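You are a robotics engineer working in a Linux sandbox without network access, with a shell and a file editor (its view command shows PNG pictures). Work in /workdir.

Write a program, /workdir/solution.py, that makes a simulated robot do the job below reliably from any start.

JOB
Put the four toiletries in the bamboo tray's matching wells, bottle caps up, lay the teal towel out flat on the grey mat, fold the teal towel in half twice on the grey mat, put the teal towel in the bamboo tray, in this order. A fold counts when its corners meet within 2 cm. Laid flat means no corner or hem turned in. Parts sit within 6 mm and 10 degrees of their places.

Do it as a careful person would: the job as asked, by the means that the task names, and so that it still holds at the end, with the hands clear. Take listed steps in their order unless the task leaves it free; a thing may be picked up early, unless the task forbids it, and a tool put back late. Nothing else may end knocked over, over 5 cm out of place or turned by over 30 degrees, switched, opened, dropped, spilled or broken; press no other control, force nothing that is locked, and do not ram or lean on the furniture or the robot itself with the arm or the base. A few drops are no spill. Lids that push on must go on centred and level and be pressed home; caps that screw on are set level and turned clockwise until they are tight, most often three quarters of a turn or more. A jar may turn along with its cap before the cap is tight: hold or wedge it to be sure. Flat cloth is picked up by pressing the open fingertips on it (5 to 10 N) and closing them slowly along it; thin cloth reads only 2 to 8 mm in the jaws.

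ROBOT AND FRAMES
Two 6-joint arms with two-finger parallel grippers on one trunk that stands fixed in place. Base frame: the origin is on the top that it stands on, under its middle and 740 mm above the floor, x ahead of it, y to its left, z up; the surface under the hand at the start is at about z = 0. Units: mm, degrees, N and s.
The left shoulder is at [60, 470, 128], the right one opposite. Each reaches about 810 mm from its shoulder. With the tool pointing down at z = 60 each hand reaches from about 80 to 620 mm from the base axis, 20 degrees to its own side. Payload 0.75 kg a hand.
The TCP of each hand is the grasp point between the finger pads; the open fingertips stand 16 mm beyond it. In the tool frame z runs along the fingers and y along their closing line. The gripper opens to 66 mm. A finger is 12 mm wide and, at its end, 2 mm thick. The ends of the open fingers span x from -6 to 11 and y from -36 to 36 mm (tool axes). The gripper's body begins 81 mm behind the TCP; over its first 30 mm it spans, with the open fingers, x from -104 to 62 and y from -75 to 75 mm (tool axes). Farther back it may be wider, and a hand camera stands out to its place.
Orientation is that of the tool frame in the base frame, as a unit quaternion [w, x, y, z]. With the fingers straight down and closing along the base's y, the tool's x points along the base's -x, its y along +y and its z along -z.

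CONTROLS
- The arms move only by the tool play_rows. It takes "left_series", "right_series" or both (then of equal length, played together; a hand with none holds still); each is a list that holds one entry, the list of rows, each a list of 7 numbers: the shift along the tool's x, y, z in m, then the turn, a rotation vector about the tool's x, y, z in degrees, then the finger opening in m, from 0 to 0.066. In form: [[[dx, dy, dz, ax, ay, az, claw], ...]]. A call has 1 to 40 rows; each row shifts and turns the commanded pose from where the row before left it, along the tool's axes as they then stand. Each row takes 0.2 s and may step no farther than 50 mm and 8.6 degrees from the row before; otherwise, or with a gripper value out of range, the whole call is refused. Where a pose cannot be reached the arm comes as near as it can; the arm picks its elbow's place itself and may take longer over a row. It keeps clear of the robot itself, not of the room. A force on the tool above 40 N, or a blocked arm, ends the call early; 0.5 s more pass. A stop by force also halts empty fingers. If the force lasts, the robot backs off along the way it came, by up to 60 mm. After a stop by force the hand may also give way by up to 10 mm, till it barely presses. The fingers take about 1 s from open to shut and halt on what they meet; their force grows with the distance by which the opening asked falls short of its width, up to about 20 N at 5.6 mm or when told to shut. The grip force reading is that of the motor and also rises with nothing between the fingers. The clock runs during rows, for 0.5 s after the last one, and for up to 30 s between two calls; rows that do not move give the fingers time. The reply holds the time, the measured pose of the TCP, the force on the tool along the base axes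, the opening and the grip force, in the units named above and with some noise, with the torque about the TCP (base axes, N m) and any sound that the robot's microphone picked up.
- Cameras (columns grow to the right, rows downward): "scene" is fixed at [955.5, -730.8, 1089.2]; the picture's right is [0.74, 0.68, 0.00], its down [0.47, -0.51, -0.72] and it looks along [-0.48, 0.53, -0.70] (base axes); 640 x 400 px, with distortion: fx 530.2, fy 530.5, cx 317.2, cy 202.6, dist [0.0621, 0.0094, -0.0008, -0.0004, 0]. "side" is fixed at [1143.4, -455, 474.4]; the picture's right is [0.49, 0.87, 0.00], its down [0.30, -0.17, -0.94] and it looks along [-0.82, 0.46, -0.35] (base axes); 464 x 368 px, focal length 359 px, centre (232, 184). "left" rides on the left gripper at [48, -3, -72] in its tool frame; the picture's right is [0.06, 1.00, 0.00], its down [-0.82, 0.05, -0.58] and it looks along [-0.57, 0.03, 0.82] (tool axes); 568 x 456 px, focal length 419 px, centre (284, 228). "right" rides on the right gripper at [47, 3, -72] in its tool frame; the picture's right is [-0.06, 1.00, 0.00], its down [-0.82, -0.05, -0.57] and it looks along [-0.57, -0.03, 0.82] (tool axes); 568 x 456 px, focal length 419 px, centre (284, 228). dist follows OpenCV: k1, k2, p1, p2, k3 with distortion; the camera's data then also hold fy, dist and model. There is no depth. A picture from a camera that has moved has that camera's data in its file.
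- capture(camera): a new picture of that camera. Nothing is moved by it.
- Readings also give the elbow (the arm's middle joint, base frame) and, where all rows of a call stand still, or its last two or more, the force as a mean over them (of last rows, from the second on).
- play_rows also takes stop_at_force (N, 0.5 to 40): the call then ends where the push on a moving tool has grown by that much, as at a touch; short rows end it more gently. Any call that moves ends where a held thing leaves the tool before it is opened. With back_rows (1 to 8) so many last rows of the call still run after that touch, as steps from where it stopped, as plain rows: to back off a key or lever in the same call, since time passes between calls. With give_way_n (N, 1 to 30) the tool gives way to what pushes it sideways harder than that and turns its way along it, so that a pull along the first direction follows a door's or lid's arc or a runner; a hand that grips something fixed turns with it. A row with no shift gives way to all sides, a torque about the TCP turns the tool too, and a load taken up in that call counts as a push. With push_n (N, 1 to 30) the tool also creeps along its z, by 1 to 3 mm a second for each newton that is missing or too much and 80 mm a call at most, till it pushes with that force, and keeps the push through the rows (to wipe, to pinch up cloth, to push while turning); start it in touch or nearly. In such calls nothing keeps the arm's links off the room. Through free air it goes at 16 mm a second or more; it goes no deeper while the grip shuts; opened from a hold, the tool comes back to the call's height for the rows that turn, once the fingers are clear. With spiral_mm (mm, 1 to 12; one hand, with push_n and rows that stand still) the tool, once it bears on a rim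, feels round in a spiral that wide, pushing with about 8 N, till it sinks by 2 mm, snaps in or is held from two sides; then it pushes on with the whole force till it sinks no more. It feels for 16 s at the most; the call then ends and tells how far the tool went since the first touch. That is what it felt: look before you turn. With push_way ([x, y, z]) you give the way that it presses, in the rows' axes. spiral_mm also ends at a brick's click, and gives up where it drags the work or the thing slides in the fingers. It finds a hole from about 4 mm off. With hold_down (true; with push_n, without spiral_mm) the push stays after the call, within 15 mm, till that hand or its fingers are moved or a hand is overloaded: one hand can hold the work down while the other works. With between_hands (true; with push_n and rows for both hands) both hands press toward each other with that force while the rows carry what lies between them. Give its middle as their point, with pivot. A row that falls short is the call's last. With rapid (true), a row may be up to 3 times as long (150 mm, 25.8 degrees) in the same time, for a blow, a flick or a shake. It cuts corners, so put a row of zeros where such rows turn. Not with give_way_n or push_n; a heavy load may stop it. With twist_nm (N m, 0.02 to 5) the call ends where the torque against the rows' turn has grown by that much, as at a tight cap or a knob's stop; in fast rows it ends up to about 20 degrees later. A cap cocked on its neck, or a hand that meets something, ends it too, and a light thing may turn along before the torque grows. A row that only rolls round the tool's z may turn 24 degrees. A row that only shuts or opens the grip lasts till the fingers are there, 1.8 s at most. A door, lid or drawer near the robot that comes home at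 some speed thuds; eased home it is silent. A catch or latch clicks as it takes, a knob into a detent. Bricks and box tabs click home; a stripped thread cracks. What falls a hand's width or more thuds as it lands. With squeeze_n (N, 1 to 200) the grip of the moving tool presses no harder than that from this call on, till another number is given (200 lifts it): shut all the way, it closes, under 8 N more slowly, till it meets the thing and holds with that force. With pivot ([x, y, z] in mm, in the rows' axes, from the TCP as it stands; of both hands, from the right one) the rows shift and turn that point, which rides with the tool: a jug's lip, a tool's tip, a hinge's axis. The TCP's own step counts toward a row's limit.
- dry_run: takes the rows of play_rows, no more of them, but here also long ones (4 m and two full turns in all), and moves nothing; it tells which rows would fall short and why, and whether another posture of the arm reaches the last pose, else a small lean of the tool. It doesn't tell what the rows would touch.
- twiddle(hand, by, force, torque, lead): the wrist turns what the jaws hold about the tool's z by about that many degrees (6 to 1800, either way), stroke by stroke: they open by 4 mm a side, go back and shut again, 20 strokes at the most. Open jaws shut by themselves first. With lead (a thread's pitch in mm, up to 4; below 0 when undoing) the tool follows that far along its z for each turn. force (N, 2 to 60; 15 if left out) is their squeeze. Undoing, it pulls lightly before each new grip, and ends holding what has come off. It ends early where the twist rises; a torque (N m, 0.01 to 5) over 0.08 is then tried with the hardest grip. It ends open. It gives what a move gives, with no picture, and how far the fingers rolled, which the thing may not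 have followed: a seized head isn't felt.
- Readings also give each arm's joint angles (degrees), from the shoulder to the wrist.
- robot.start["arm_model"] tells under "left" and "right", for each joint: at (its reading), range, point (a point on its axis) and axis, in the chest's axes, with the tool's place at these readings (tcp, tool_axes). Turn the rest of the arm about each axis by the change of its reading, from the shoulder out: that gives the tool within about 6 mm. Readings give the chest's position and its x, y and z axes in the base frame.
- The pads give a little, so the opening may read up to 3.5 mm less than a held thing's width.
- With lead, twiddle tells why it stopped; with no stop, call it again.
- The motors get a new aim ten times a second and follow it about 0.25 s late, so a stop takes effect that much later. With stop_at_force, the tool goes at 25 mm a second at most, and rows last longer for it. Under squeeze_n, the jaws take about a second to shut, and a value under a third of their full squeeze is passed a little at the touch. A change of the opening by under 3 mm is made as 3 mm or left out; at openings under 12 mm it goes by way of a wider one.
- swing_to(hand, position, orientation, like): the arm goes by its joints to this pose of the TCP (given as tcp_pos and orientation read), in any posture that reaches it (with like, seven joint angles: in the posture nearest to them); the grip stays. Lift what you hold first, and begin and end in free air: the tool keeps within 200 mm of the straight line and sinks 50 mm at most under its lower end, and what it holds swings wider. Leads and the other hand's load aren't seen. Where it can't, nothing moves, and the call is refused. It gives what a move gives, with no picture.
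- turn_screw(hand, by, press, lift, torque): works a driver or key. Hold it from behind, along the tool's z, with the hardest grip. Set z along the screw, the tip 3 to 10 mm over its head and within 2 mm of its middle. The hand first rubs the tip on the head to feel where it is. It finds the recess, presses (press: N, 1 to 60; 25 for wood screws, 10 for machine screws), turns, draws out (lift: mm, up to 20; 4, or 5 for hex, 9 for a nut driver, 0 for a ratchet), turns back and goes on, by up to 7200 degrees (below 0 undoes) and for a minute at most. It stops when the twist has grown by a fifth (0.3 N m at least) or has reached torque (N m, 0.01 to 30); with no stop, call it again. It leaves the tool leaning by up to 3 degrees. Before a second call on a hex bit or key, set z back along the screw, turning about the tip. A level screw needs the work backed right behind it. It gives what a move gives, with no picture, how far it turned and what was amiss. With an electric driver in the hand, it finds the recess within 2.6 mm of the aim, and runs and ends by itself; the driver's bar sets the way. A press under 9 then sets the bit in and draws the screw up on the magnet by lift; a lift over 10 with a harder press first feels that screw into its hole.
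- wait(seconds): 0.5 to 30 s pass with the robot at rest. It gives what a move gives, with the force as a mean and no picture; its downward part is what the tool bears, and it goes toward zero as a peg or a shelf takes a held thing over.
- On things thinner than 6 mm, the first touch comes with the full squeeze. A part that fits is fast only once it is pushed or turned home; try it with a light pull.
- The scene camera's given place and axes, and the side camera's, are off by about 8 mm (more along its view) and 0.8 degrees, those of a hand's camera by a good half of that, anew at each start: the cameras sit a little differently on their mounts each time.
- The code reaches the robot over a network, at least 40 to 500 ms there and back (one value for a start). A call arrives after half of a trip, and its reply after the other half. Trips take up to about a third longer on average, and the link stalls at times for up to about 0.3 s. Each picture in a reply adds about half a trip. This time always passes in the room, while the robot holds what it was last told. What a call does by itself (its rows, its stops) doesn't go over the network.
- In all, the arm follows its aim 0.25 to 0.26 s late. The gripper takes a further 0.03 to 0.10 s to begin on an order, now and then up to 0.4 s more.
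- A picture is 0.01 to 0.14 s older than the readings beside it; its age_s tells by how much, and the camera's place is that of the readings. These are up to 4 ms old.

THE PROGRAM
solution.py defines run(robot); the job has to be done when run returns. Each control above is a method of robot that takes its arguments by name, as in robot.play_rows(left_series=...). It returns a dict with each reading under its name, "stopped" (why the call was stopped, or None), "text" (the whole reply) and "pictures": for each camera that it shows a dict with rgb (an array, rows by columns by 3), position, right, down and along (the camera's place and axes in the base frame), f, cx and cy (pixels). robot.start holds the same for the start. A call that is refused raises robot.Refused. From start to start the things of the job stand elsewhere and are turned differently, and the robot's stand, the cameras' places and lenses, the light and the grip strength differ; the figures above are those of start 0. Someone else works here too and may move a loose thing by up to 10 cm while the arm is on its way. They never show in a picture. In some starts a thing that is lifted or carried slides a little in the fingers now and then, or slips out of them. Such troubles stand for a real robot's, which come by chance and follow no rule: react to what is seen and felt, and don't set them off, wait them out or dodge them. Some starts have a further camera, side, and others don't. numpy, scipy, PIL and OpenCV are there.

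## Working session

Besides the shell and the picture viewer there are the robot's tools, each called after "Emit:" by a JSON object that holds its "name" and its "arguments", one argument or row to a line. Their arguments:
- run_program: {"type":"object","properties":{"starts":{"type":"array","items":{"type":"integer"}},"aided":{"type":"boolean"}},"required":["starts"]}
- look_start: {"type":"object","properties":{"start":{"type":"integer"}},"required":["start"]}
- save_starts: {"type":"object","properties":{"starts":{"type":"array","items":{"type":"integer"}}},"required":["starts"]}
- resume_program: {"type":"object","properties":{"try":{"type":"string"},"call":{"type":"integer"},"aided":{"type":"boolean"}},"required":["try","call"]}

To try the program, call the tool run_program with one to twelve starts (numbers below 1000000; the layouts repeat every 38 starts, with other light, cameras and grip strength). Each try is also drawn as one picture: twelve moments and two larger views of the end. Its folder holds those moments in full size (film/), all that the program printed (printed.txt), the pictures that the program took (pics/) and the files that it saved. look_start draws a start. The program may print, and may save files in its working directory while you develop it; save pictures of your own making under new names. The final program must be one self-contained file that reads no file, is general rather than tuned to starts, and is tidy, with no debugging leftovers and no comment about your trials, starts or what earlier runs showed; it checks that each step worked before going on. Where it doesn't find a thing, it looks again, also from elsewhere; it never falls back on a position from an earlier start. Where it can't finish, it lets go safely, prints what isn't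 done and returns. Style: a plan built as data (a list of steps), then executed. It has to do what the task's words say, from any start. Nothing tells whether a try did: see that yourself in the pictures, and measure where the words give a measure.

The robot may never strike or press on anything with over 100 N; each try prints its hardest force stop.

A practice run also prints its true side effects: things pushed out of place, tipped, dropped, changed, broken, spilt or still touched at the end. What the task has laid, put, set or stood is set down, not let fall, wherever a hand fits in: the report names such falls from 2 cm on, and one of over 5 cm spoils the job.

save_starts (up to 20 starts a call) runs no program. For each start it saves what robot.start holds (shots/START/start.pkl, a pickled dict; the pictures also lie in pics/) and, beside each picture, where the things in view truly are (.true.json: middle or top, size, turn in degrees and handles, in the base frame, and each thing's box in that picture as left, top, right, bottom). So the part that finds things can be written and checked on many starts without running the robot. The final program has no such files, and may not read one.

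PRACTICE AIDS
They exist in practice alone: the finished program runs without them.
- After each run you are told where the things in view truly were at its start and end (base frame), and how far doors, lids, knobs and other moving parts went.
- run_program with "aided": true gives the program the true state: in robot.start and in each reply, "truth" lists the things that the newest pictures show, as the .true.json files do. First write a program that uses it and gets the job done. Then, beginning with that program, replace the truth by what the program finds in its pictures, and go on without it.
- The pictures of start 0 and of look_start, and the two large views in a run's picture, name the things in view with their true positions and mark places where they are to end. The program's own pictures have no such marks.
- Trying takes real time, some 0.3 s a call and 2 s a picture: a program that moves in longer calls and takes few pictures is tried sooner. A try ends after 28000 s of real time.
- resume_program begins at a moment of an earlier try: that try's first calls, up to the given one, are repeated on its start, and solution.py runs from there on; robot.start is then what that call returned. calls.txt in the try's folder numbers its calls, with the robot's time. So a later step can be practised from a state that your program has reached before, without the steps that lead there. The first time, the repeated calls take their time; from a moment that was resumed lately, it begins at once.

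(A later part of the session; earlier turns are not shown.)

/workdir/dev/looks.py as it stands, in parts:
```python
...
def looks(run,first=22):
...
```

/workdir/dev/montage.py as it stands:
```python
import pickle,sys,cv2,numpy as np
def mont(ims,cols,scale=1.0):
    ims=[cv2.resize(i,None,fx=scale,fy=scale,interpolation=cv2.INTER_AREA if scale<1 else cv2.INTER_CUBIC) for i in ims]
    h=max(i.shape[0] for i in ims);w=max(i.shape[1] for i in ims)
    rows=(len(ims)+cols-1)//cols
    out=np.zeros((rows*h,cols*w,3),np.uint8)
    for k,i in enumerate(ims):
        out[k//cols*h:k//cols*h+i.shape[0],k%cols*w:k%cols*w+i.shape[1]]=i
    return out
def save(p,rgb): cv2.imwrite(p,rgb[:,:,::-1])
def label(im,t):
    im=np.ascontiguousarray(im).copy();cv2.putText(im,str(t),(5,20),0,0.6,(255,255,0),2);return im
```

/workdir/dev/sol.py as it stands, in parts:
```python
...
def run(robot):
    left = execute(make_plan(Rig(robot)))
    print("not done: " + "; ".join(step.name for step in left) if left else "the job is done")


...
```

Emit:
{"name": "run_program", "arguments": {
  "starts": [1026,1027,1028,1029,1030,1031,1032,1033,1034,1035,1036,1037]
}}

```text
start 1026: the program ran to its end; ended at 625 s after 348 calls; force stops 0; side effects: none; picture: runs/041_start1026/film.png
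truly, at the start (base frame, mm): boxed soap middle [543.0, 242.0, 11.0], turned 55.0 degrees; toothpaste carton middle [548.0, 405.0, 38.0], turned -41.0 degrees; little shampoo bottle middle [562.0, 322.0, 39.0], turned 7.0 degrees; little shampoo bottle middle [534.0, 494.0, 39.0], turned 70.0 degrees; teal towel middle [405.0, -295.0, 21.0], its own corners [[426.0, -331.0, 3.0], [330.0, -385.0, 16.0], [382.0, -164.0, 3.0], [542.0, -282.0, 3.0]], 33% lying open; grey mat top [385.0, -30.0, 0.0], turned 90.0 degrees; bamboo tray top [338.0, 391.0, 6.0], turned 90.0 degrees; bamboo tray middle [338.0, 360.0, 12.0], turned 90.0 degrees
truly, at the end (base frame, mm): boxed soap middle [422.0, 259.0, 27.0], turned 90.0 degrees; toothpaste carton middle [346.0, 259.0, 44.0], turned -90.0 degrees; little shampoo bottle middle [236.0, 258.0, 45.0], turned -23.0 degrees; little shampoo bottle middle [294.0, 260.0, 45.0], turned 27.0 degrees; teal towel middle [342.0, 390.0, 20.0], its own corners [[244.0, 319.0, 9.0], [241.0, 323.0, 14.0], [246.0, 316.0, 20.0], [251.0, 313.0, 29.0]], 25% lying open; grey mat top [385.0, -30.0, 0.0], turned 90.0 degrees; bamboo tray top [338.0, 391.0, 6.0], turned 90.0 degrees; bamboo tray middle [338.0, 360.0, 12.0], turned 90.0 degrees
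done: find the mat and the tray
put the toiletries in their wells: stopped in row 5 (left hand): the held thing left the tool; the commanded pose is now the measured one
put the toiletries in their wells: the fingers did not close on the soap
done: put the toiletries in their wells
lay the towel out flat on the mat: stopped in row 7 (right hand): the held thing left the tool; the commanded pose is now the measured one
lay the towel out flat on the mat: stopped in row 3 (left hand): the held thing left the tool; the commanded pose is now the measured one
done: lay the towel out flat on the mat
done: fold the towel in half
done: fold the towel in half again
done: put the towel in the tray
done: leave the toiletries in their wells
the job is done

start 1027: the program ran to its end; ended at 659 s after 349 calls; force stops 0; side effects: none; picture: runs/041_start1027/film.png
truly, at the start (base frame, mm): boxed soap middle [526.0, 456.0, 11.0], turned 27.0 degrees; toothpaste carton middle [566.0, 204.0, 38.0], turned -102.0 degrees; little shampoo bottle middle [520.0, 274.0, 39.0], turned 68.0 degrees; little shampoo bottle middle [421.0, 573.0, 39.0], turned 33.0 degrees; teal towel middle [398.0, -383.0, 21.0], its own corners [[405.0, -428.0, 3.0], [307.0, -450.0, 10.0], [436.0, -258.0, 3.0], [533.0, -410.0, 3.0]], 32% lying open; grey mat top [385.0, -30.0, 0.0], turned 90.0 degrees; bamboo tray top [338.0, 391.0, 6.0], turned 90.0 degrees; bamboo tray middle [338.0, 360.0, 12.0], turned 90.0 degrees
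truly, at the end (base frame, mm): boxed soap middle [421.0, 258.0, 27.0], turned -90.0 degrees; toothpaste carton middle [347.0, 258.0, 44.0], turned -90.0 degrees; little shampoo bottle middle [238.0, 259.0, 45.0], turned 53.0 degrees; little shampoo bottle middle [293.0, 258.0, 45.0], turned -62.0 degrees; teal towel middle [339.0, 394.0, 21.0], its own corners [[244.0, 321.0, 15.0], [240.0, 322.0, 9.0], [253.0, 317.0, 29.0], [241.0, 326.0, 20.0]], 25% lying open; grey mat top [385.0, -30.0, 0.0], turned 90.0 degrees; bamboo tray top [338.0, 391.0, 6.0], turned 90.0 degrees; bamboo tray middle [338.0, 360.0, 12.0], turned 90.0 degrees
done: find the mat and the tray
done: put the toiletries in their wells
lay the towel out flat on the mat: the right hand has no hold on the towel
done: lay the towel out flat on the mat
done: fold the towel in half
done: fold the towel in half again
done: put the towel in the tray
done: leave the toiletries in their wells
the job is done

start 1028: the program ran to its end; ended at 594 s after 350 calls; force stops 0; side effects: none; picture: runs/041_start1028/film.png
truly, at the start (base frame, mm): boxed soap middle [529.0, 256.0, 11.0], turned 83.0 degrees; toothpaste carton middle [549.0, 385.0, 38.0], turned 10.0 degrees; little shampoo bottle middle [357.0, 556.0, 39.0], turned 119.0 degrees; little shampoo bottle middle [540.0, 462.0, 39.0], turned 42.0 degrees; teal towel middle [422.0, -357.0, 21.0], its own corners [[448.0, -384.0, 3.0], [376.0, -462.0, 10.0], [349.0, -208.0, 3.0], [566.0, -333.0, 3.0]], 35% lying open; grey mat top [385.0, -30.0, 0.0], turned 90.0 degrees; bamboo tray top [338.0, 391.0, 6.0], turned 90.0 degrees; bamboo tray middle [338.0, 360.0, 12.0], turned 90.0 degrees
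truly, at the end (base frame, mm): boxed soap middle [422.0, 258.0, 27.0], turned 90.0 degrees; toothpaste carton middle [347.0, 258.0, 44.0], turned -90.0 degrees; little shampoo bottle middle [236.0, 258.0, 45.0], turned 28.0 degrees; little shampoo bottle middle [293.0, 259.0, 45.0], turned -3.0 degrees; teal towel middle [343.0, 395.0, 23.0], its own corners [[251.0, 321.0, 15.0], [251.0, 321.0, 9.0], [256.0, 315.0, 27.0], [245.0, 333.0, 19.0]], 25% lying open; grey mat top [385.0, -30.0, 0.0], turned 90.0 degrees; bamboo tray top [338.0, 391.0, 6.0], turned 90.0 degrees; bamboo tray middle [338.0, 360.0, 12.0], turned 90.0 degrees
done: find the mat and the tray
done: put the toiletries in their wells
lay the towel out flat on the mat: the fingers hold more than one layer
done: lay the towel out flat on the mat
to do again: lay the towel out flat on the mat
done: lay the towel out flat on the mat
done: fold the towel in half
done: fold the towel in half again
done: put the towel in the tray
done: leave the toiletries in their wells
the job is done

start 1029: the program ran to its end; ended at 799 s after 451 calls; force stops 0; side effects: none; picture: runs/041_start1029/film.png
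truly, at the start (base frame, mm): boxed soap middle [536.0, 225.0, 11.0], turned 174.0 degrees; toothpaste carton middle [516.0, 326.0, 38.0], turned -106.0 degrees; little shampoo bottle middle [483.0, 562.0, 39.0], turned -95.0 degrees; little shampoo bottle middle [522.0, 494.0, 39.0], turned -88.0 degrees; teal towel middle [417.0, -373.0, 20.0], its own corners [[432.0, -411.0, 2.0], [329.0, -455.0, 19.0], [398.0, -222.0, 3.0], [561.0, -387.0, 3.0]], 34% lying open; grey mat top [385.0, -30.0, 0.0], turned 90.0 degrees; bamboo tray top [338.0, 391.0, 6.0], turned 90.0 degrees; bamboo tray middle [338.0, 360.0, 12.0], turned 90.0 degrees
truly, at the end (base frame, mm): boxed soap middle [423.0, 259.0, 27.0], turned 90.0 degrees; toothpaste carton middle [348.0, 260.0, 44.0], turned -90.0 degrees; little shampoo bottle middle [294.0, 258.0, 45.0], turned 173.0 degrees; little shampoo bottle middle [237.0, 259.0, 45.0], turned -133.0 degrees; teal towel middle [344.0, 396.0, 24.0], its own corners [[256.0, 319.0, 14.0], [261.0, 322.0, 9.0], [259.0, 319.0, 28.0], [248.0, 323.0, 19.0]], 24% lying open; grey mat top [385.0, -30.0, 0.0], turned 90.0 degrees; bamboo tray top [338.0, 391.0, 6.0], turned 90.0 degrees; bamboo tray middle [338.0, 360.0, 12.0], turned 90.0 degrees
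done: find the mat and the tray
done: put the toiletries in their wells
lay the towel out flat on the mat: the left hand has no hold on the towel
lay the towel out flat on the mat: stopped in row 3 (right hand): the held thing left the tool; the commanded pose is now the measured one
done: lay the towel out flat on the mat
done: fold the towel in half
to do again: fold the towel in half
to do again: lay the towel out flat on the mat
lay the towel out flat on the mat: the fingers hold more than one layer
done: lay the towel out flat on the mat
done: fold the towel in half
done: fold the towel in half again
done: put the towel in the tray
done: leave the toiletries in their wells
the job is done

start 1030: the program ran to its end; ended at 837 s after 397 calls; force stops 0; side effects: none; picture: runs/041_start1030/film.png
truly, at the start (base frame, mm): boxed soap middle [573.0, 216.0, 11.0], turned -23.0 degrees; toothpaste carton middle [592.0, 471.0, 38.0], turned 156.0 degrees; little shampoo bottle middle [613.0, 358.0, 39.0], turned -162.0 degrees; little shampoo bottle middle [560.0, 286.0, 39.0], turned 9.0 degrees; teal towel middle [461.0, -357.0, 21.0], its own corners [[486.0, -393.0, 3.0], [401.0, -457.0, 14.0], [407.0, -224.0, 3.0], [603.0, -326.0, 3.0]], 32% lying open; grey mat top [435.0, -80.0, 0.0], turned 90.0 degrees; bamboo tray top [388.0, 341.0, 6.0], turned 90.0 degrees; bamboo tray middle [388.0, 310.0, 12.0], turned 90.0 degrees
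truly, at the end (base frame, mm): boxed soap middle [472.0, 208.0, 27.0], turned -90.0 degrees; toothpaste carton middle [398.0, 209.0, 44.0], turned 90.0 degrees; little shampoo bottle middle [344.0, 209.0, 45.0], turned 172.0 degrees; little shampoo bottle middle [285.0, 209.0, 45.0], turned -36.0 degrees; teal towel middle [394.0, 343.0, 21.0], its own corners [[293.0, 278.0, 19.0], [301.0, 272.0, 26.0], [294.0, 274.0, 9.0], [298.0, 274.0, 15.0]], 25% lying open; grey mat top [435.0, -80.0, 0.0], turned 90.0 degrees; bamboo tray top [388.0, 341.0, 6.0], turned 90.0 degrees; bamboo tray middle [388.0, 310.0, 12.0], turned 90.0 degrees
done: find the mat and the tray
done: put the toiletries in their wells
done: lay the towel out flat on the mat
done: fold the towel in half
done: fold the towel in half again
done: put the towel in the tray
done: leave the toiletries in their wells
the job is done

start 1031: the program ran to its end; ended at 552 s after 331 calls; force stops 0; side effects: none; picture: runs/041_start1031/film.png
truly, at the start (base frame, mm): boxed soap middle [615.0, 204.0, 11.0], turned 178.0 degrees; toothpaste carton middle [609.0, 432.0, 38.0], turned -91.0 degrees; little shampoo bottle middle [412.0, 536.0, 39.0], turned -54.0 degrees; little shampoo bottle middle [587.0, 331.0, 39.0], turned -168.0 degrees; teal towel middle [485.0, -437.0, 21.0], its own corners [[510.0, -472.0, 3.0], [436.0, -540.0, 9.0], [452.0, -307.0, 3.0], [611.0, -411.0, 3.0]], 31% lying open; grey mat top [435.0, -80.0, 0.0], turned 90.0 degrees; bamboo tray top [388.0, 341.0, 6.0], turned 90.0 degrees; bamboo tray middle [388.0, 310.0, 12.0], turned 90.0 degrees
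truly, at the end (base frame, mm): boxed soap middle [472.0, 209.0, 27.0], turned 90.0 degrees; toothpaste carton middle [397.0, 209.0, 44.0], turned -90.0 degrees; little shampoo bottle middle [342.0, 208.0, 45.0], turned -130.0 degrees; little shampoo bottle middle [286.0, 209.0, 45.0], turned 162.0 degrees; teal towel middle [390.0, 343.0, 21.0], its own corners [[289.0, 274.0, 9.0], [293.0, 280.0, 16.0], [292.0, 273.0, 19.0], [302.0, 266.0, 31.0]], 26% lying open; grey mat top [435.0, -80.0, 0.0], turned 90.0 degrees; bamboo tray top [388.0, 341.0, 6.0], turned 90.0 degrees; bamboo tray middle [388.0, 310.0, 12.0], turned 90.0 degrees; tea service leaflet middle [-176.0, -40.0, 133.0], turned -90.0 degrees
done: find the mat and the tray
done: put the toiletries in their wells
lay the towel out flat on the mat: the fingers hold more than one layer
done: lay the towel out flat on the mat
done: fold the towel in half
done: fold the towel in half again
done: put the towel in the tray
done: leave the toiletries in their wells
the job is done

start 1032: the program ran to its end; ended at 608 s after 329 calls; force stops 0; side effects: none; picture: runs/041_start1032/film.png
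truly, at the start (base frame, mm): boxed soap middle [567.0, 199.0, 11.0], turned 173.0 degrees; toothpaste carton middle [596.0, 340.0, 38.0], turned -178.0 degrees; little shampoo bottle middle [415.0, 507.0, 39.0], turned 162.0 degrees; little shampoo bottle middle [596.0, 483.0, 39.0], turned -140.0 degrees; teal towel middle [431.0, -429.0, 20.0], its own corners [[432.0, -471.0, 3.0], [323.0, -478.0, 17.0], [480.0, -307.0, 3.0], [565.0, -487.0, 3.0]], 33% lying open; grey mat top [435.0, -80.0, 0.0], turned 90.0 degrees; bamboo tray top [388.0, 341.0, 6.0], turned 90.0 degrees; bamboo tray middle [388.0, 310.0, 12.0], turned 90.0 degrees
truly, at the end (base frame, mm): boxed soap middle [469.0, 208.0, 27.0], turned 90.0 degrees; toothpaste carton middle [397.0, 209.0, 44.0], turned 90.0 degrees; little shampoo bottle middle [285.0, 208.0, 45.0], turned 72.0 degrees; little shampoo bottle middle [344.0, 208.0, 45.0], turned 160.0 degrees; teal towel middle [397.0, 342.0, 20.0], its own corners [[292.0, 275.0, 9.0], [296.0, 278.0, 15.0], [295.0, 282.0, 21.0], [302.0, 272.0, 32.0]], 25% lying open; grey mat top [435.0, -80.0, 0.0], turned 90.0 degrees; bamboo tray top [388.0, 341.0, 6.0], turned 90.0 degrees; bamboo tray middle [388.0, 310.0, 12.0], turned 90.0 degrees
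done: find the mat and the tray
done: put the toiletries in their wells
done: lay the towel out flat on the mat
done: fold the towel in half
done: fold the towel in half again
done: put the towel in the tray
done: leave the toiletries in their wells
the job is done

start 1033: the program ran to its end; ended at 817 s after 432 calls; force stops 0; side effects: none; picture: runs/041_start1033/film.png
truly, at the start (base frame, mm): boxed soap middle [515.0, 319.0, 11.0], turned -174.0 degrees; toothpaste carton middle [574.0, 289.0, 38.0], turned -91.0 degrees; little shampoo bottle middle [528.0, 390.0, 39.0], turned 71.0 degrees; little shampoo bottle middle [531.0, 471.0, 39.0], turned -24.0 degrees; teal towel middle [401.0, -282.0, 19.0], its own corners [[432.0, -308.0, 2.0], [349.0, -385.0, 14.0], [343.0, -155.0, 3.0], [539.0, -232.0, 3.0]], 34% lying open; grey mat top [385.0, 20.0, 0.0], turned 90.0 degrees; bamboo tray top [338.0, 441.0, 6.0], turned 90.0 degrees; bamboo tray middle [338.0, 410.0, 12.0], turned 90.0 degrees
truly, at the end (base frame, mm): boxed soap middle [421.0, 309.0, 27.0], turned 90.0 degrees; toothpaste carton middle [347.0, 310.0, 44.0], turned -90.0 degrees; little shampoo bottle middle [236.0, 309.0, 45.0], turned 41.0 degrees; little shampoo bottle middle [293.0, 309.0, 45.0], turned -69.0 degrees; teal towel middle [341.0, 446.0, 20.0], its own corners [[247.0, 371.0, 15.0], [246.0, 373.0, 9.0], [256.0, 368.0, 29.0], [242.0, 378.0, 19.0]], 25% lying open; grey mat top [385.0, 20.0, 0.0], turned 90.0 degrees; bamboo tray top [338.0, 441.0, 6.0], turned 90.0 degrees; bamboo tray middle [338.0, 410.0, 12.0], turned 90.0 degrees
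done: find the mat and the tray
done: put the toiletries in their wells
lay the towel out flat on the mat: the fingers hold more than one layer
done: lay the towel out flat on the mat
to do again: lay the towel out flat on the mat
done: lay the towel out flat on the mat
done: fold the towel in half
done: fold the towel in half again
done: put the towel in the tray
done: leave the toiletries in their wells
the job is done

start 1034: the program ran to its end; ended at 529 s after 313 calls; force stops 0; side effects: none; picture: runs/041_start1034/film.png
truly, at the start (base frame, mm): boxed soap middle [591.0, 198.0, 11.0], turned 161.0 degrees; toothpaste carton middle [559.0, 296.0, 38.0], turned 75.0 degrees; little shampoo bottle middle [634.0, 280.0, 39.0], turned 179.0 degrees; little shampoo bottle middle [554.0, 366.0, 39.0], turned 87.0 degrees; teal towel middle [484.0, -451.0, 21.0], its own corners [[511.0, -483.0, 3.0], [427.0, -553.0, 16.0], [446.0, -323.0, 3.0], [613.0, -423.0, 3.0]], 32% lying open; grey mat top [435.0, -80.0, 0.0], turned 90.0 degrees; bamboo tray top [388.0, 341.0, 6.0], turned 90.0 degrees; bamboo tray middle [388.0, 310.0, 12.0], turned 90.0 degrees
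truly, at the end (base frame, mm): boxed soap middle [472.0, 208.0, 27.0], turned 90.0 degrees; toothpaste carton middle [396.0, 209.0, 44.0], turned 90.0 degrees; little shampoo bottle middle [344.0, 208.0, 45.0], turned 164.0 degrees; little shampoo bottle middle [288.0, 208.0, 45.0], turned 68.0 degrees; teal towel middle [388.0, 344.0, 21.0], its own corners [[288.0, 273.0, 9.0], [291.0, 272.0, 14.0], [292.0, 272.0, 21.0], [300.0, 268.0, 29.0]], 25% lying open; grey mat top [435.0, -80.0, 0.0], turned 90.0 degrees; bamboo tray top [388.0, 341.0, 6.0], turned 90.0 degrees; bamboo tray middle [388.0, 310.0, 12.0], turned 90.0 degrees
done: find the mat and the tray
done: put the toiletries in their wells
lay the towel out flat on the mat: the fingers hold more than one layer
done: lay the towel out flat on the mat
done: fold the towel in half
done: fold the towel in half again
done: put the towel in the tray
done: leave the toiletries in their wells
the job is done

start 1035: the program ran to its end; ended at 487 s after 297 calls; force stops 0; side effects: none; picture: runs/041_start1035/film.png
truly, at the start (base frame, mm): boxed soap middle [537.0, 223.0, 11.0], turned -68.0 degrees; toothpaste carton middle [520.0, 398.0, 38.0], turned 166.0 degrees; little shampoo bottle middle [433.0, 551.0, 39.0], turned -137.0 degrees; little shampoo bottle middle [557.0, 465.0, 39.0], turned -144.0 degrees; teal towel middle [429.0, -360.0, 22.0], its own corners [[443.0, -400.0, 3.0], [343.0, -438.0, 13.0], [443.0, -230.0, 3.0], [545.0, -376.0, 4.0]], 30% lying open; grey mat top [385.0, -30.0, 0.0], turned 90.0 degrees; bamboo tray top [338.0, 391.0, 6.0], turned 90.0 degrees; bamboo tray middle [338.0, 360.0, 12.0], turned 90.0 degrees
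truly, at the end (base frame, mm): boxed soap middle [422.0, 258.0, 27.0], turned -90.0 degrees; toothpaste carton middle [346.0, 257.0, 44.0], turned 90.0 degrees; little shampoo bottle middle [236.0, 258.0, 45.0], turned 132.0 degrees; little shampoo bottle middle [293.0, 259.0, 45.0], turned -174.0 degrees; teal towel middle [344.0, 393.0, 20.0], its own corners [[248.0, 321.0, 20.0], [253.0, 316.0, 28.0], [248.0, 322.0, 9.0], [249.0, 322.0, 15.0]], 26% lying open; grey mat top [385.0, -30.0, 0.0], turned 90.0 degrees; bamboo tray top [338.0, 391.0, 6.0], turned 90.0 degrees; bamboo tray middle [338.0, 360.0, 12.0], turned 90.0 degrees
done: find the mat and the tray
done: put the toiletries in their wells
lay the towel out flat on the mat: the fingers hold more than one layer
done: lay the towel out flat on the mat
done: fold the towel in half
done: fold the towel in half again
done: put the towel in the tray
done: leave the toiletries in their wells
the job is done

start 1036: the program ran to its end; ended at 514 s after 295 calls; force stops 0; side effects: none; picture: runs/041_start1036/film.png
truly, at the start (base frame, mm): boxed soap middle [518.0, 402.0, 11.0], turned 2.0 degrees; toothpaste carton middle [553.0, 293.0, 38.0], turned 72.0 degrees; little shampoo bottle middle [466.0, 529.0, 39.0], turned -1.0 degrees; little shampoo bottle middle [528.0, 565.0, 39.0], turned -25.0 degrees; teal towel middle [429.0, -368.0, 22.0], its own corners [[458.0, -401.0, 3.0], [375.0, -468.0, 11.0], [402.0, -242.0, 3.0], [545.0, -331.0, 4.0]], 31% lying open; grey mat top [385.0, -30.0, 0.0], turned 90.0 degrees; bamboo tray top [338.0, 391.0, 6.0], turned 90.0 degrees; bamboo tray middle [338.0, 360.0, 12.0], turned 90.0 degrees
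truly, at the end (base frame, mm): boxed soap middle [424.0, 257.0, 27.0], turned -90.0 degrees; toothpaste carton middle [346.0, 259.0, 44.0], turned 90.0 degrees; little shampoo bottle middle [235.0, 258.0, 45.0], turned -76.0 degrees; little shampoo bottle middle [293.0, 259.0, 45.0], turned -116.0 degrees; teal towel middle [349.0, 395.0, 21.0], its own corners [[252.0, 323.0, 27.0], [247.0, 331.0, 20.0], [249.0, 333.0, 14.0], [249.0, 334.0, 9.0]], 25% lying open; grey mat top [385.0, -30.0, 0.0], turned 90.0 degrees; bamboo tray top [338.0, 391.0, 6.0], turned 90.0 degrees; bamboo tray middle [338.0, 360.0, 12.0], turned 90.0 degrees
done: find the mat and the tray
done: put the toiletries in their wells
lay the towel out flat on the mat: the fingers hold more than one layer
done: lay the towel out flat on the mat
done: fold the towel in half
done: fold the towel in half again
done: put the towel in the tray
done: leave the toiletries in their wells
the job is done

start 1037: the program ran to its end; ended at 768 s after 401 calls; force stops 0; side effects: none; picture: runs/041_start1037/film.png
truly, at the start (base frame, mm): boxed soap middle [573.0, 194.0, 11.0], turned 26.0 degrees; toothpaste carton middle [541.0, 486.0, 38.0], turned 141.0 degrees; little shampoo bottle middle [556.0, 293.0, 39.0], turned -102.0 degrees; little shampoo bottle middle [620.0, 361.0, 39.0], turned 45.0 degrees; teal towel middle [402.0, -459.0, 22.0], its own corners [[429.0, -487.0, 3.0], [353.0, -562.0, 14.0], [361.0, -335.0, 3.0], [542.0, -417.0, 3.0]], 31% lying open; grey mat top [435.0, -80.0, 0.0], turned 90.0 degrees; bamboo tray top [388.0, 341.0, 6.0], turned 90.0 degrees; bamboo tray middle [388.0, 310.0, 12.0], turned 90.0 degrees
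truly, at the end (base frame, mm): boxed soap middle [474.0, 207.0, 27.0], turned -90.0 degrees; toothpaste carton middle [397.0, 208.0, 44.0], turned 90.0 degrees; little shampoo bottle middle [286.0, 209.0, 45.0], turned -117.0 degrees; little shampoo bottle middle [344.0, 209.0, 45.0], turned 14.0 degrees; teal towel middle [395.0, 343.0, 22.0], its own corners [[302.0, 270.0, 27.0], [305.0, 269.0, 36.0], [299.0, 275.0, 9.0], [297.0, 272.0, 17.0]], 25% lying open; grey mat top [435.0, -80.0, 0.0], turned 90.0 degrees; bamboo tray top [388.0, 341.0, 6.0], turned 90.0 degrees; bamboo tray middle [388.0, 310.0, 12.0], turned 90.0 degrees
done: find the mat and the tray
done: put the toiletries in their wells
lay the towel out flat on the mat: stopped in row 3 (left hand): the held thing left the tool; the commanded pose is now the measured one
done: lay the towel out flat on the mat
done: fold the towel in half
done: fold the towel in half again
done: put the towel in the tray
done: leave the toiletries in their wells
the job is done
```

```bash
cd /workdir; ls runs/041_start1028 runs/041_start1028/film | head -40; ls runs/041_start1028/pics | wc -l; ls runs/041_start1028/pics | tail -8; cat runs/041_start1028/printed.txt | head -5; tail -5 runs/041_start1028/calls.txt | cut -c1-300
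```

```text
runs/041_start1028:
calls.txt
film
film.png
pics
printed.txt
solution.py

runs/041_start1028/film:
00_0s.png
01_49s.png
02_97s.png
03_153s.png
04_218s.png
05_293s.png
06_366s.png
07_424s.png
08_492s.png
09_514s.png
10_537s.png
11_594s.png
222
381_left.json
381_left.png
383_left.json
383_left.png
385_left.json
385_left.png
387_left.json
387_left.png
done: find the mat and the tray
done: put the toiletries in their wells
lay the towel out flat on the mat: the fingers hold more than one layer
done: lay the towel out flat on the mat
to do again: lay the towel out flat on the mat
346 588.8 s capture
347 591.0 s play_rows
348 591.0 s capture
349 593.6 s play_rows
350 593.7 s capture
```

```bash
cd /workdir && cat > dev/final_corners.py <<'E'
import numpy as np
np.set_printoptions(precision=1,suppress=True,linewidth=200)
D={62:[[294,276,9],[292,282,14],[293,277,19],[297,274,25]],64:[[302,275,28],[295,284,18],[298,279,14],[302,278,9]],65:[[293,370,9],[292,370,15],[292,373,22],[306,369,34]],66:[[240,375,9],[236,374,14],[242,371,21],[250,372,31]],
67:[[294,276,19],[303,272,28],[298,275,9],[297,273,14]],68:[[291,274,9],[295,272,14],[291,282,20],[300,271,30]],70:[[295,377,19],[306,370,27],[296,372,9],[299,371,15]],71:[[292,376,20],[301,369,23],[294,371,9],[295,372,15]],72:[[295,318,20],[304,314,26],[292,319,9],[295,316,14]],
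1026:[[244,319,9],[241,323,14],[246,316,20],[251,313,29]],1027:[[244,321,15],[240,322,9],[253,317,29],[241,326,20]],1028:[[251,321,15],[251,321,9],[256,315,27],[245,333,19]],1029:[[256,319,14],[261,322,9],[259,319,28],[248,323,19]],
1030:[[293,278,19],[301,272,26],[294,274,9],[298,274,15]],1031:[[289,274,9],[293,280,16],[292,273,19],[302,266,31]],1032:[[292,275,9],[296,278,15],[295,282,21],[302,272,32]],1033:[[247,371,15],[246,373,9],[256,368,29],[242,378,19]],
1034:[[288,273,9],[291,272,14],[292,272,21],[300,268,29]],1035:[[248,321,20],[253,316,28],[248,322,9],[249,322,15]],1036:[[252,323,27],[247,331,20],[249,333,14],[249,334,9]],1037:[[302,270,27],[305,269,36],[299,275,9],[297,272,17]]}
R=[]
for k,C in D.items():
    C=np.array(C,float); C=C[np.argsort(C[:,2])]; R.append((C[1:,:2]-C[0,:2]).ravel()); print(k,R[-1],np.linalg.norm(C[:,None,:2]-C[None,:,:2],axis=2).max().round(1))
R=np.array(R); print(R.mean(0),R.std(0))
E
python3 dev/final_corners.py; cat > /tmp/a.py <<'E'
import sys,glob,pickle,numpy as np
np.set_printoptions(precision=1,suppress=True,linewidth=200)
import subprocess
subprocess.run('rm -f /tmp/corners/*; for r in runs/039_*; do timeout 100 python3 dev/mk_corners.py $r; done',shell=True)
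for kind in ('F1','F2','P'):
    R=[]
    for f in sorted(glob.glob(f'/tmp/corners/*_{kind}.pkl')):
        C=pickle.load(open(f,'rb'))['C']; R.append((C[1:,:2]-C[0,:2]).ravel() if kind!='F1' else np.r_[C[1,:2]-C[0,:2],C[2,:2]-C[3,:2]]); print(f[13:],R[-1],C[:,2])
    print(kind,np.median(R,0),np.std(R,0))
E
timeout 500 python3 /tmp/a.py
```

```text
62 [-2.  6. -1.  1.  3. -2.] 9.4
64 [-4.  1. -7.  6.  0. -3.] 11.4
65 [-1.  0. -1.  3. 13. -1.] 14.6
66 [-4. -1.  2. -4. 10. -3.] 14.1
67 [-1. -2. -4.  1.  5. -3.] 9.8
68 [ 4. -2.  0.  8.  9. -3.] 14.2
70 [ 3. -1. -1.  5. 10. -2.] 13.0
71 [ 1.  1. -2.  5.  7. -2.] 11.4
72 [ 3. -3.  3. -1. 12. -5.] 13.0
1026 [-3.  4.  2. -3.  7. -6.] 14.1
1027 [ 4. -1.  1.  4. 13. -5.] 15.0
1028 [ 0.  0. -6. 12.  5. -6.] 21.1
1029 [ -5.  -3. -13.   1.  -2.  -3.] 13.0
1030 [ 4.  0. -1.  4.  7. -2.] 10.0
1031 [ 4.  6.  3. -1. 13. -8.] 16.6
1032 [ 4.  3.  3.  7. 10. -3.] 12.2
1033 [ 1. -2. -4.  5. 10. -5.] 17.2
1034 [ 3. -1.  4. -1. 12. -5.] 13.0
1035 [ 1.  0.  0. -1.  5. -6.] 7.8
1036 [  0.  -1.  -2.  -3.   3. -11.] 11.4
1037 [-2. -3.  3. -5.  6. -6.] 8.5
[ 0.5  0.  -1.   2.   7.5 -4.3] [2.9 2.6 4.  4.3 4.2 2.3]
039_start62_253_F1.pkl [ 5. -1. -1.  8.] [ 4. 17. 13.  4.]
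039_start63_231_F1.pkl [  1.  -1. -12.  12.] [ 6. 20.  6.  3.]
039_start63_448_F1.pkl [ 0.  2. -2.  5.] [ 3. 13.  9.  3.]
039_start64_322_F1.pkl [3. 0. 6. 7.] [ 6. 12. 22.  3.]
039_start65_239_F1.pkl [ 0.  3. -2.  7.] [ 4. 19. 15.  3.]
039_start66_252_F1.pkl [ 3.  2. -5. 10.] [ 3. 15. 15.  3.]
039_start67_285_F1.pkl [5. 1. 1. 9.] [ 3. 19. 18.  4.]
039_start68_299_F1.pkl [-2. -2.  8.  9.] [ 3. 16. 20.  4.]
039_start69_234_F1.pkl [ 6.  3. -2.  7.] [ 3. 19. 13.  7.]
039_start70_257_F1.pkl [ 5. -1.  3.  7.] [ 4. 21. 18.  3.]
039_start71_298_F1.pkl [ 5. -1.  9. 10.] [ 5. 21. 23.  4.]
039_start72_309_F1.pkl [0. 0. 4. 7.] [ 7. 21. 17.  3.]
039_start73_259_F1.pkl [ -4.  -3. -22.   1.] [ 3.  7. 10.  3.]
039_start73_304_F1.pkl [  2.  -6. -14.   9.] [ 3. 11. 10.  3.]
F1 [ 2.5 -0.5 -1.5  7.5] [2.9 2.4 8.5 2.5]
039_start62_275_F2.pkl [ 4. -1.  1. -2.  1. -3.] [ 3.  9. 15. 21.]
039_start63_254_F2.pkl [ 0. -1.  4. 16. 11.  7.] [ 4. 12. 18. 24.]
039_start63_470_F2.pkl [ 0. -1.  5. 12.  2. -5.] [ 3.  9. 17. 22.]
039_start64_345_F2.pkl [ 3. -1.  9.  4.  5. -4.] [ 3.  9. 13. 24.]
039_start65_261_F2.pkl [ 0.  3.  2.  2.  2. -5.] [ 3.  9. 15. 31.]
039_start66_274_F2.pkl [ 1.  2. -2. -1.  2. -4.] [ 3.  9. 15. 26.]
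039_start67_307_F2.pkl [ 3.  2.  5.  6.  3. -2.] [ 3.  9. 14. 24.]
039_start68_321_F2.pkl [-3. -3.  9.  4.  2. -1.] [ 3.  9. 17. 26.]
039_start69_256_F2.pkl [ 3.  3.  3.  7.  1. -3.] [ 3.  9. 17. 21.]
039_start70_279_F2.pkl [ 2. -1.  7.  3.  3. -5.] [ 3. 11. 16. 23.]
039_start71_320_F2.pkl [ 3.  0.  7.  2.  1. -4.] [ 3.  9. 14. 21.]
039_start72_331_F2.pkl [-3.  0. -1.  2. -5. -5.] [ 4. 10. 16. 24.]
039_start73_326_F2.pkl [ 2. -4.  1. 13. 11.  2.] [ 3.  9. 14. 21.]
F2 [ 2. -1.  4.  4.  2. -4.] [2.2 2.1 3.4 5.2 4.  3.3]
039_start62_307_P.pkl [-2.  6. -1.  1.  3. -2.] [ 9. 14. 19. 25.]
039_start64_377_P.pkl [-4.  1. -7.  6.  0. -3.] [ 9. 14. 18. 28.]
039_start65_293_P.pkl [-1.  0. -1.  3. 13. -1.] [ 9. 15. 22. 34.]
039_start67_339_P.pkl [-1. -2. -4.  1.  5. -3.] [ 9. 14. 19. 28.]
039_start68_353_P.pkl [ 4. -2.  0.  8.  9. -3.] [ 9. 14. 20. 30.]
039_start70_311_P.pkl [ 3. -1. -1.  5. 10. -2.] [ 9. 15. 19. 27.]
039_start71_352_P.pkl [ 1.  1. -2.  5.  7. -2.] [ 9. 15. 20. 23.]
039_start72_363_P.pkl [ 3. -3.  3. -1. 12. -5.] [ 9. 14. 20. 26.]
P [ 0.  -0.5 -1.   4.   8.  -2.5] [2.6 2.6 2.7 2.8 4.2 1.1]
```

```bash
cd /workdir && cat > dev/stages.py <<'E'
"""For unaided runs: the scene pictures of the looks before fold 1, before fold 2, before packing, and at the end."""
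import sys,glob,json,re; sys.path.insert(0,'/workdir/dev')
from off import *
from PIL import Image
rows=[]
for run in sys.argv[1:]:
    F=sorted(glob.glob(run+'/pics/*_scene.png')); looks=[]
    for f in F:
        n=int(f.split('/')[-1][:3]); j=json.load(open(f[:-3]+'json'))
        looks.append((n,f,j))
    hands={int(f.split('/')[-1][:3]):f for f in glob.glob(run+'/pics/*_left.png')}
    full=[l for l in looks if l[0]+1 in hands]
    pick=[full[k] for k in (-6,-5,-3,-1)]
    ims=[]
    for n,f,j in pick:
        im=np.array(Image.open(f).convert('RGB')).astype(float); r,g,b=np.moveaxis(im,2,0)
        m=ndimage.binary_opening(((g-r)/(im.mean(2)+10)>0.3)&(b>0.8*g),iterations=2); L,k=ndimage.label(m); big=np.argmax(np.bincount(L.ravel())[1:])+1
        c=np.argwhere(L==big); mid=(c.min(0)+c.max(0))/2; r=max(55,0.62*(c.max(0)-c.min(0))[1])
        p=cv2.getRectSubPix(np.clip(im*1.3,0,255).astype(np.uint8),(int(2*r),int(1.4*r)),(float(mid[1]),float(mid[0])))
        ims.append(label(cv2.resize(p,(240,168),interpolation=cv2.INTER_CUBIC),f"{run.split('start')[1]} {n}"))
    rows+=ims
save('/workdir/view/b.png',mont(rows,8))
E
timeout 300 python3 dev/stages.py runs/041_*
```

```text
(no output)
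```

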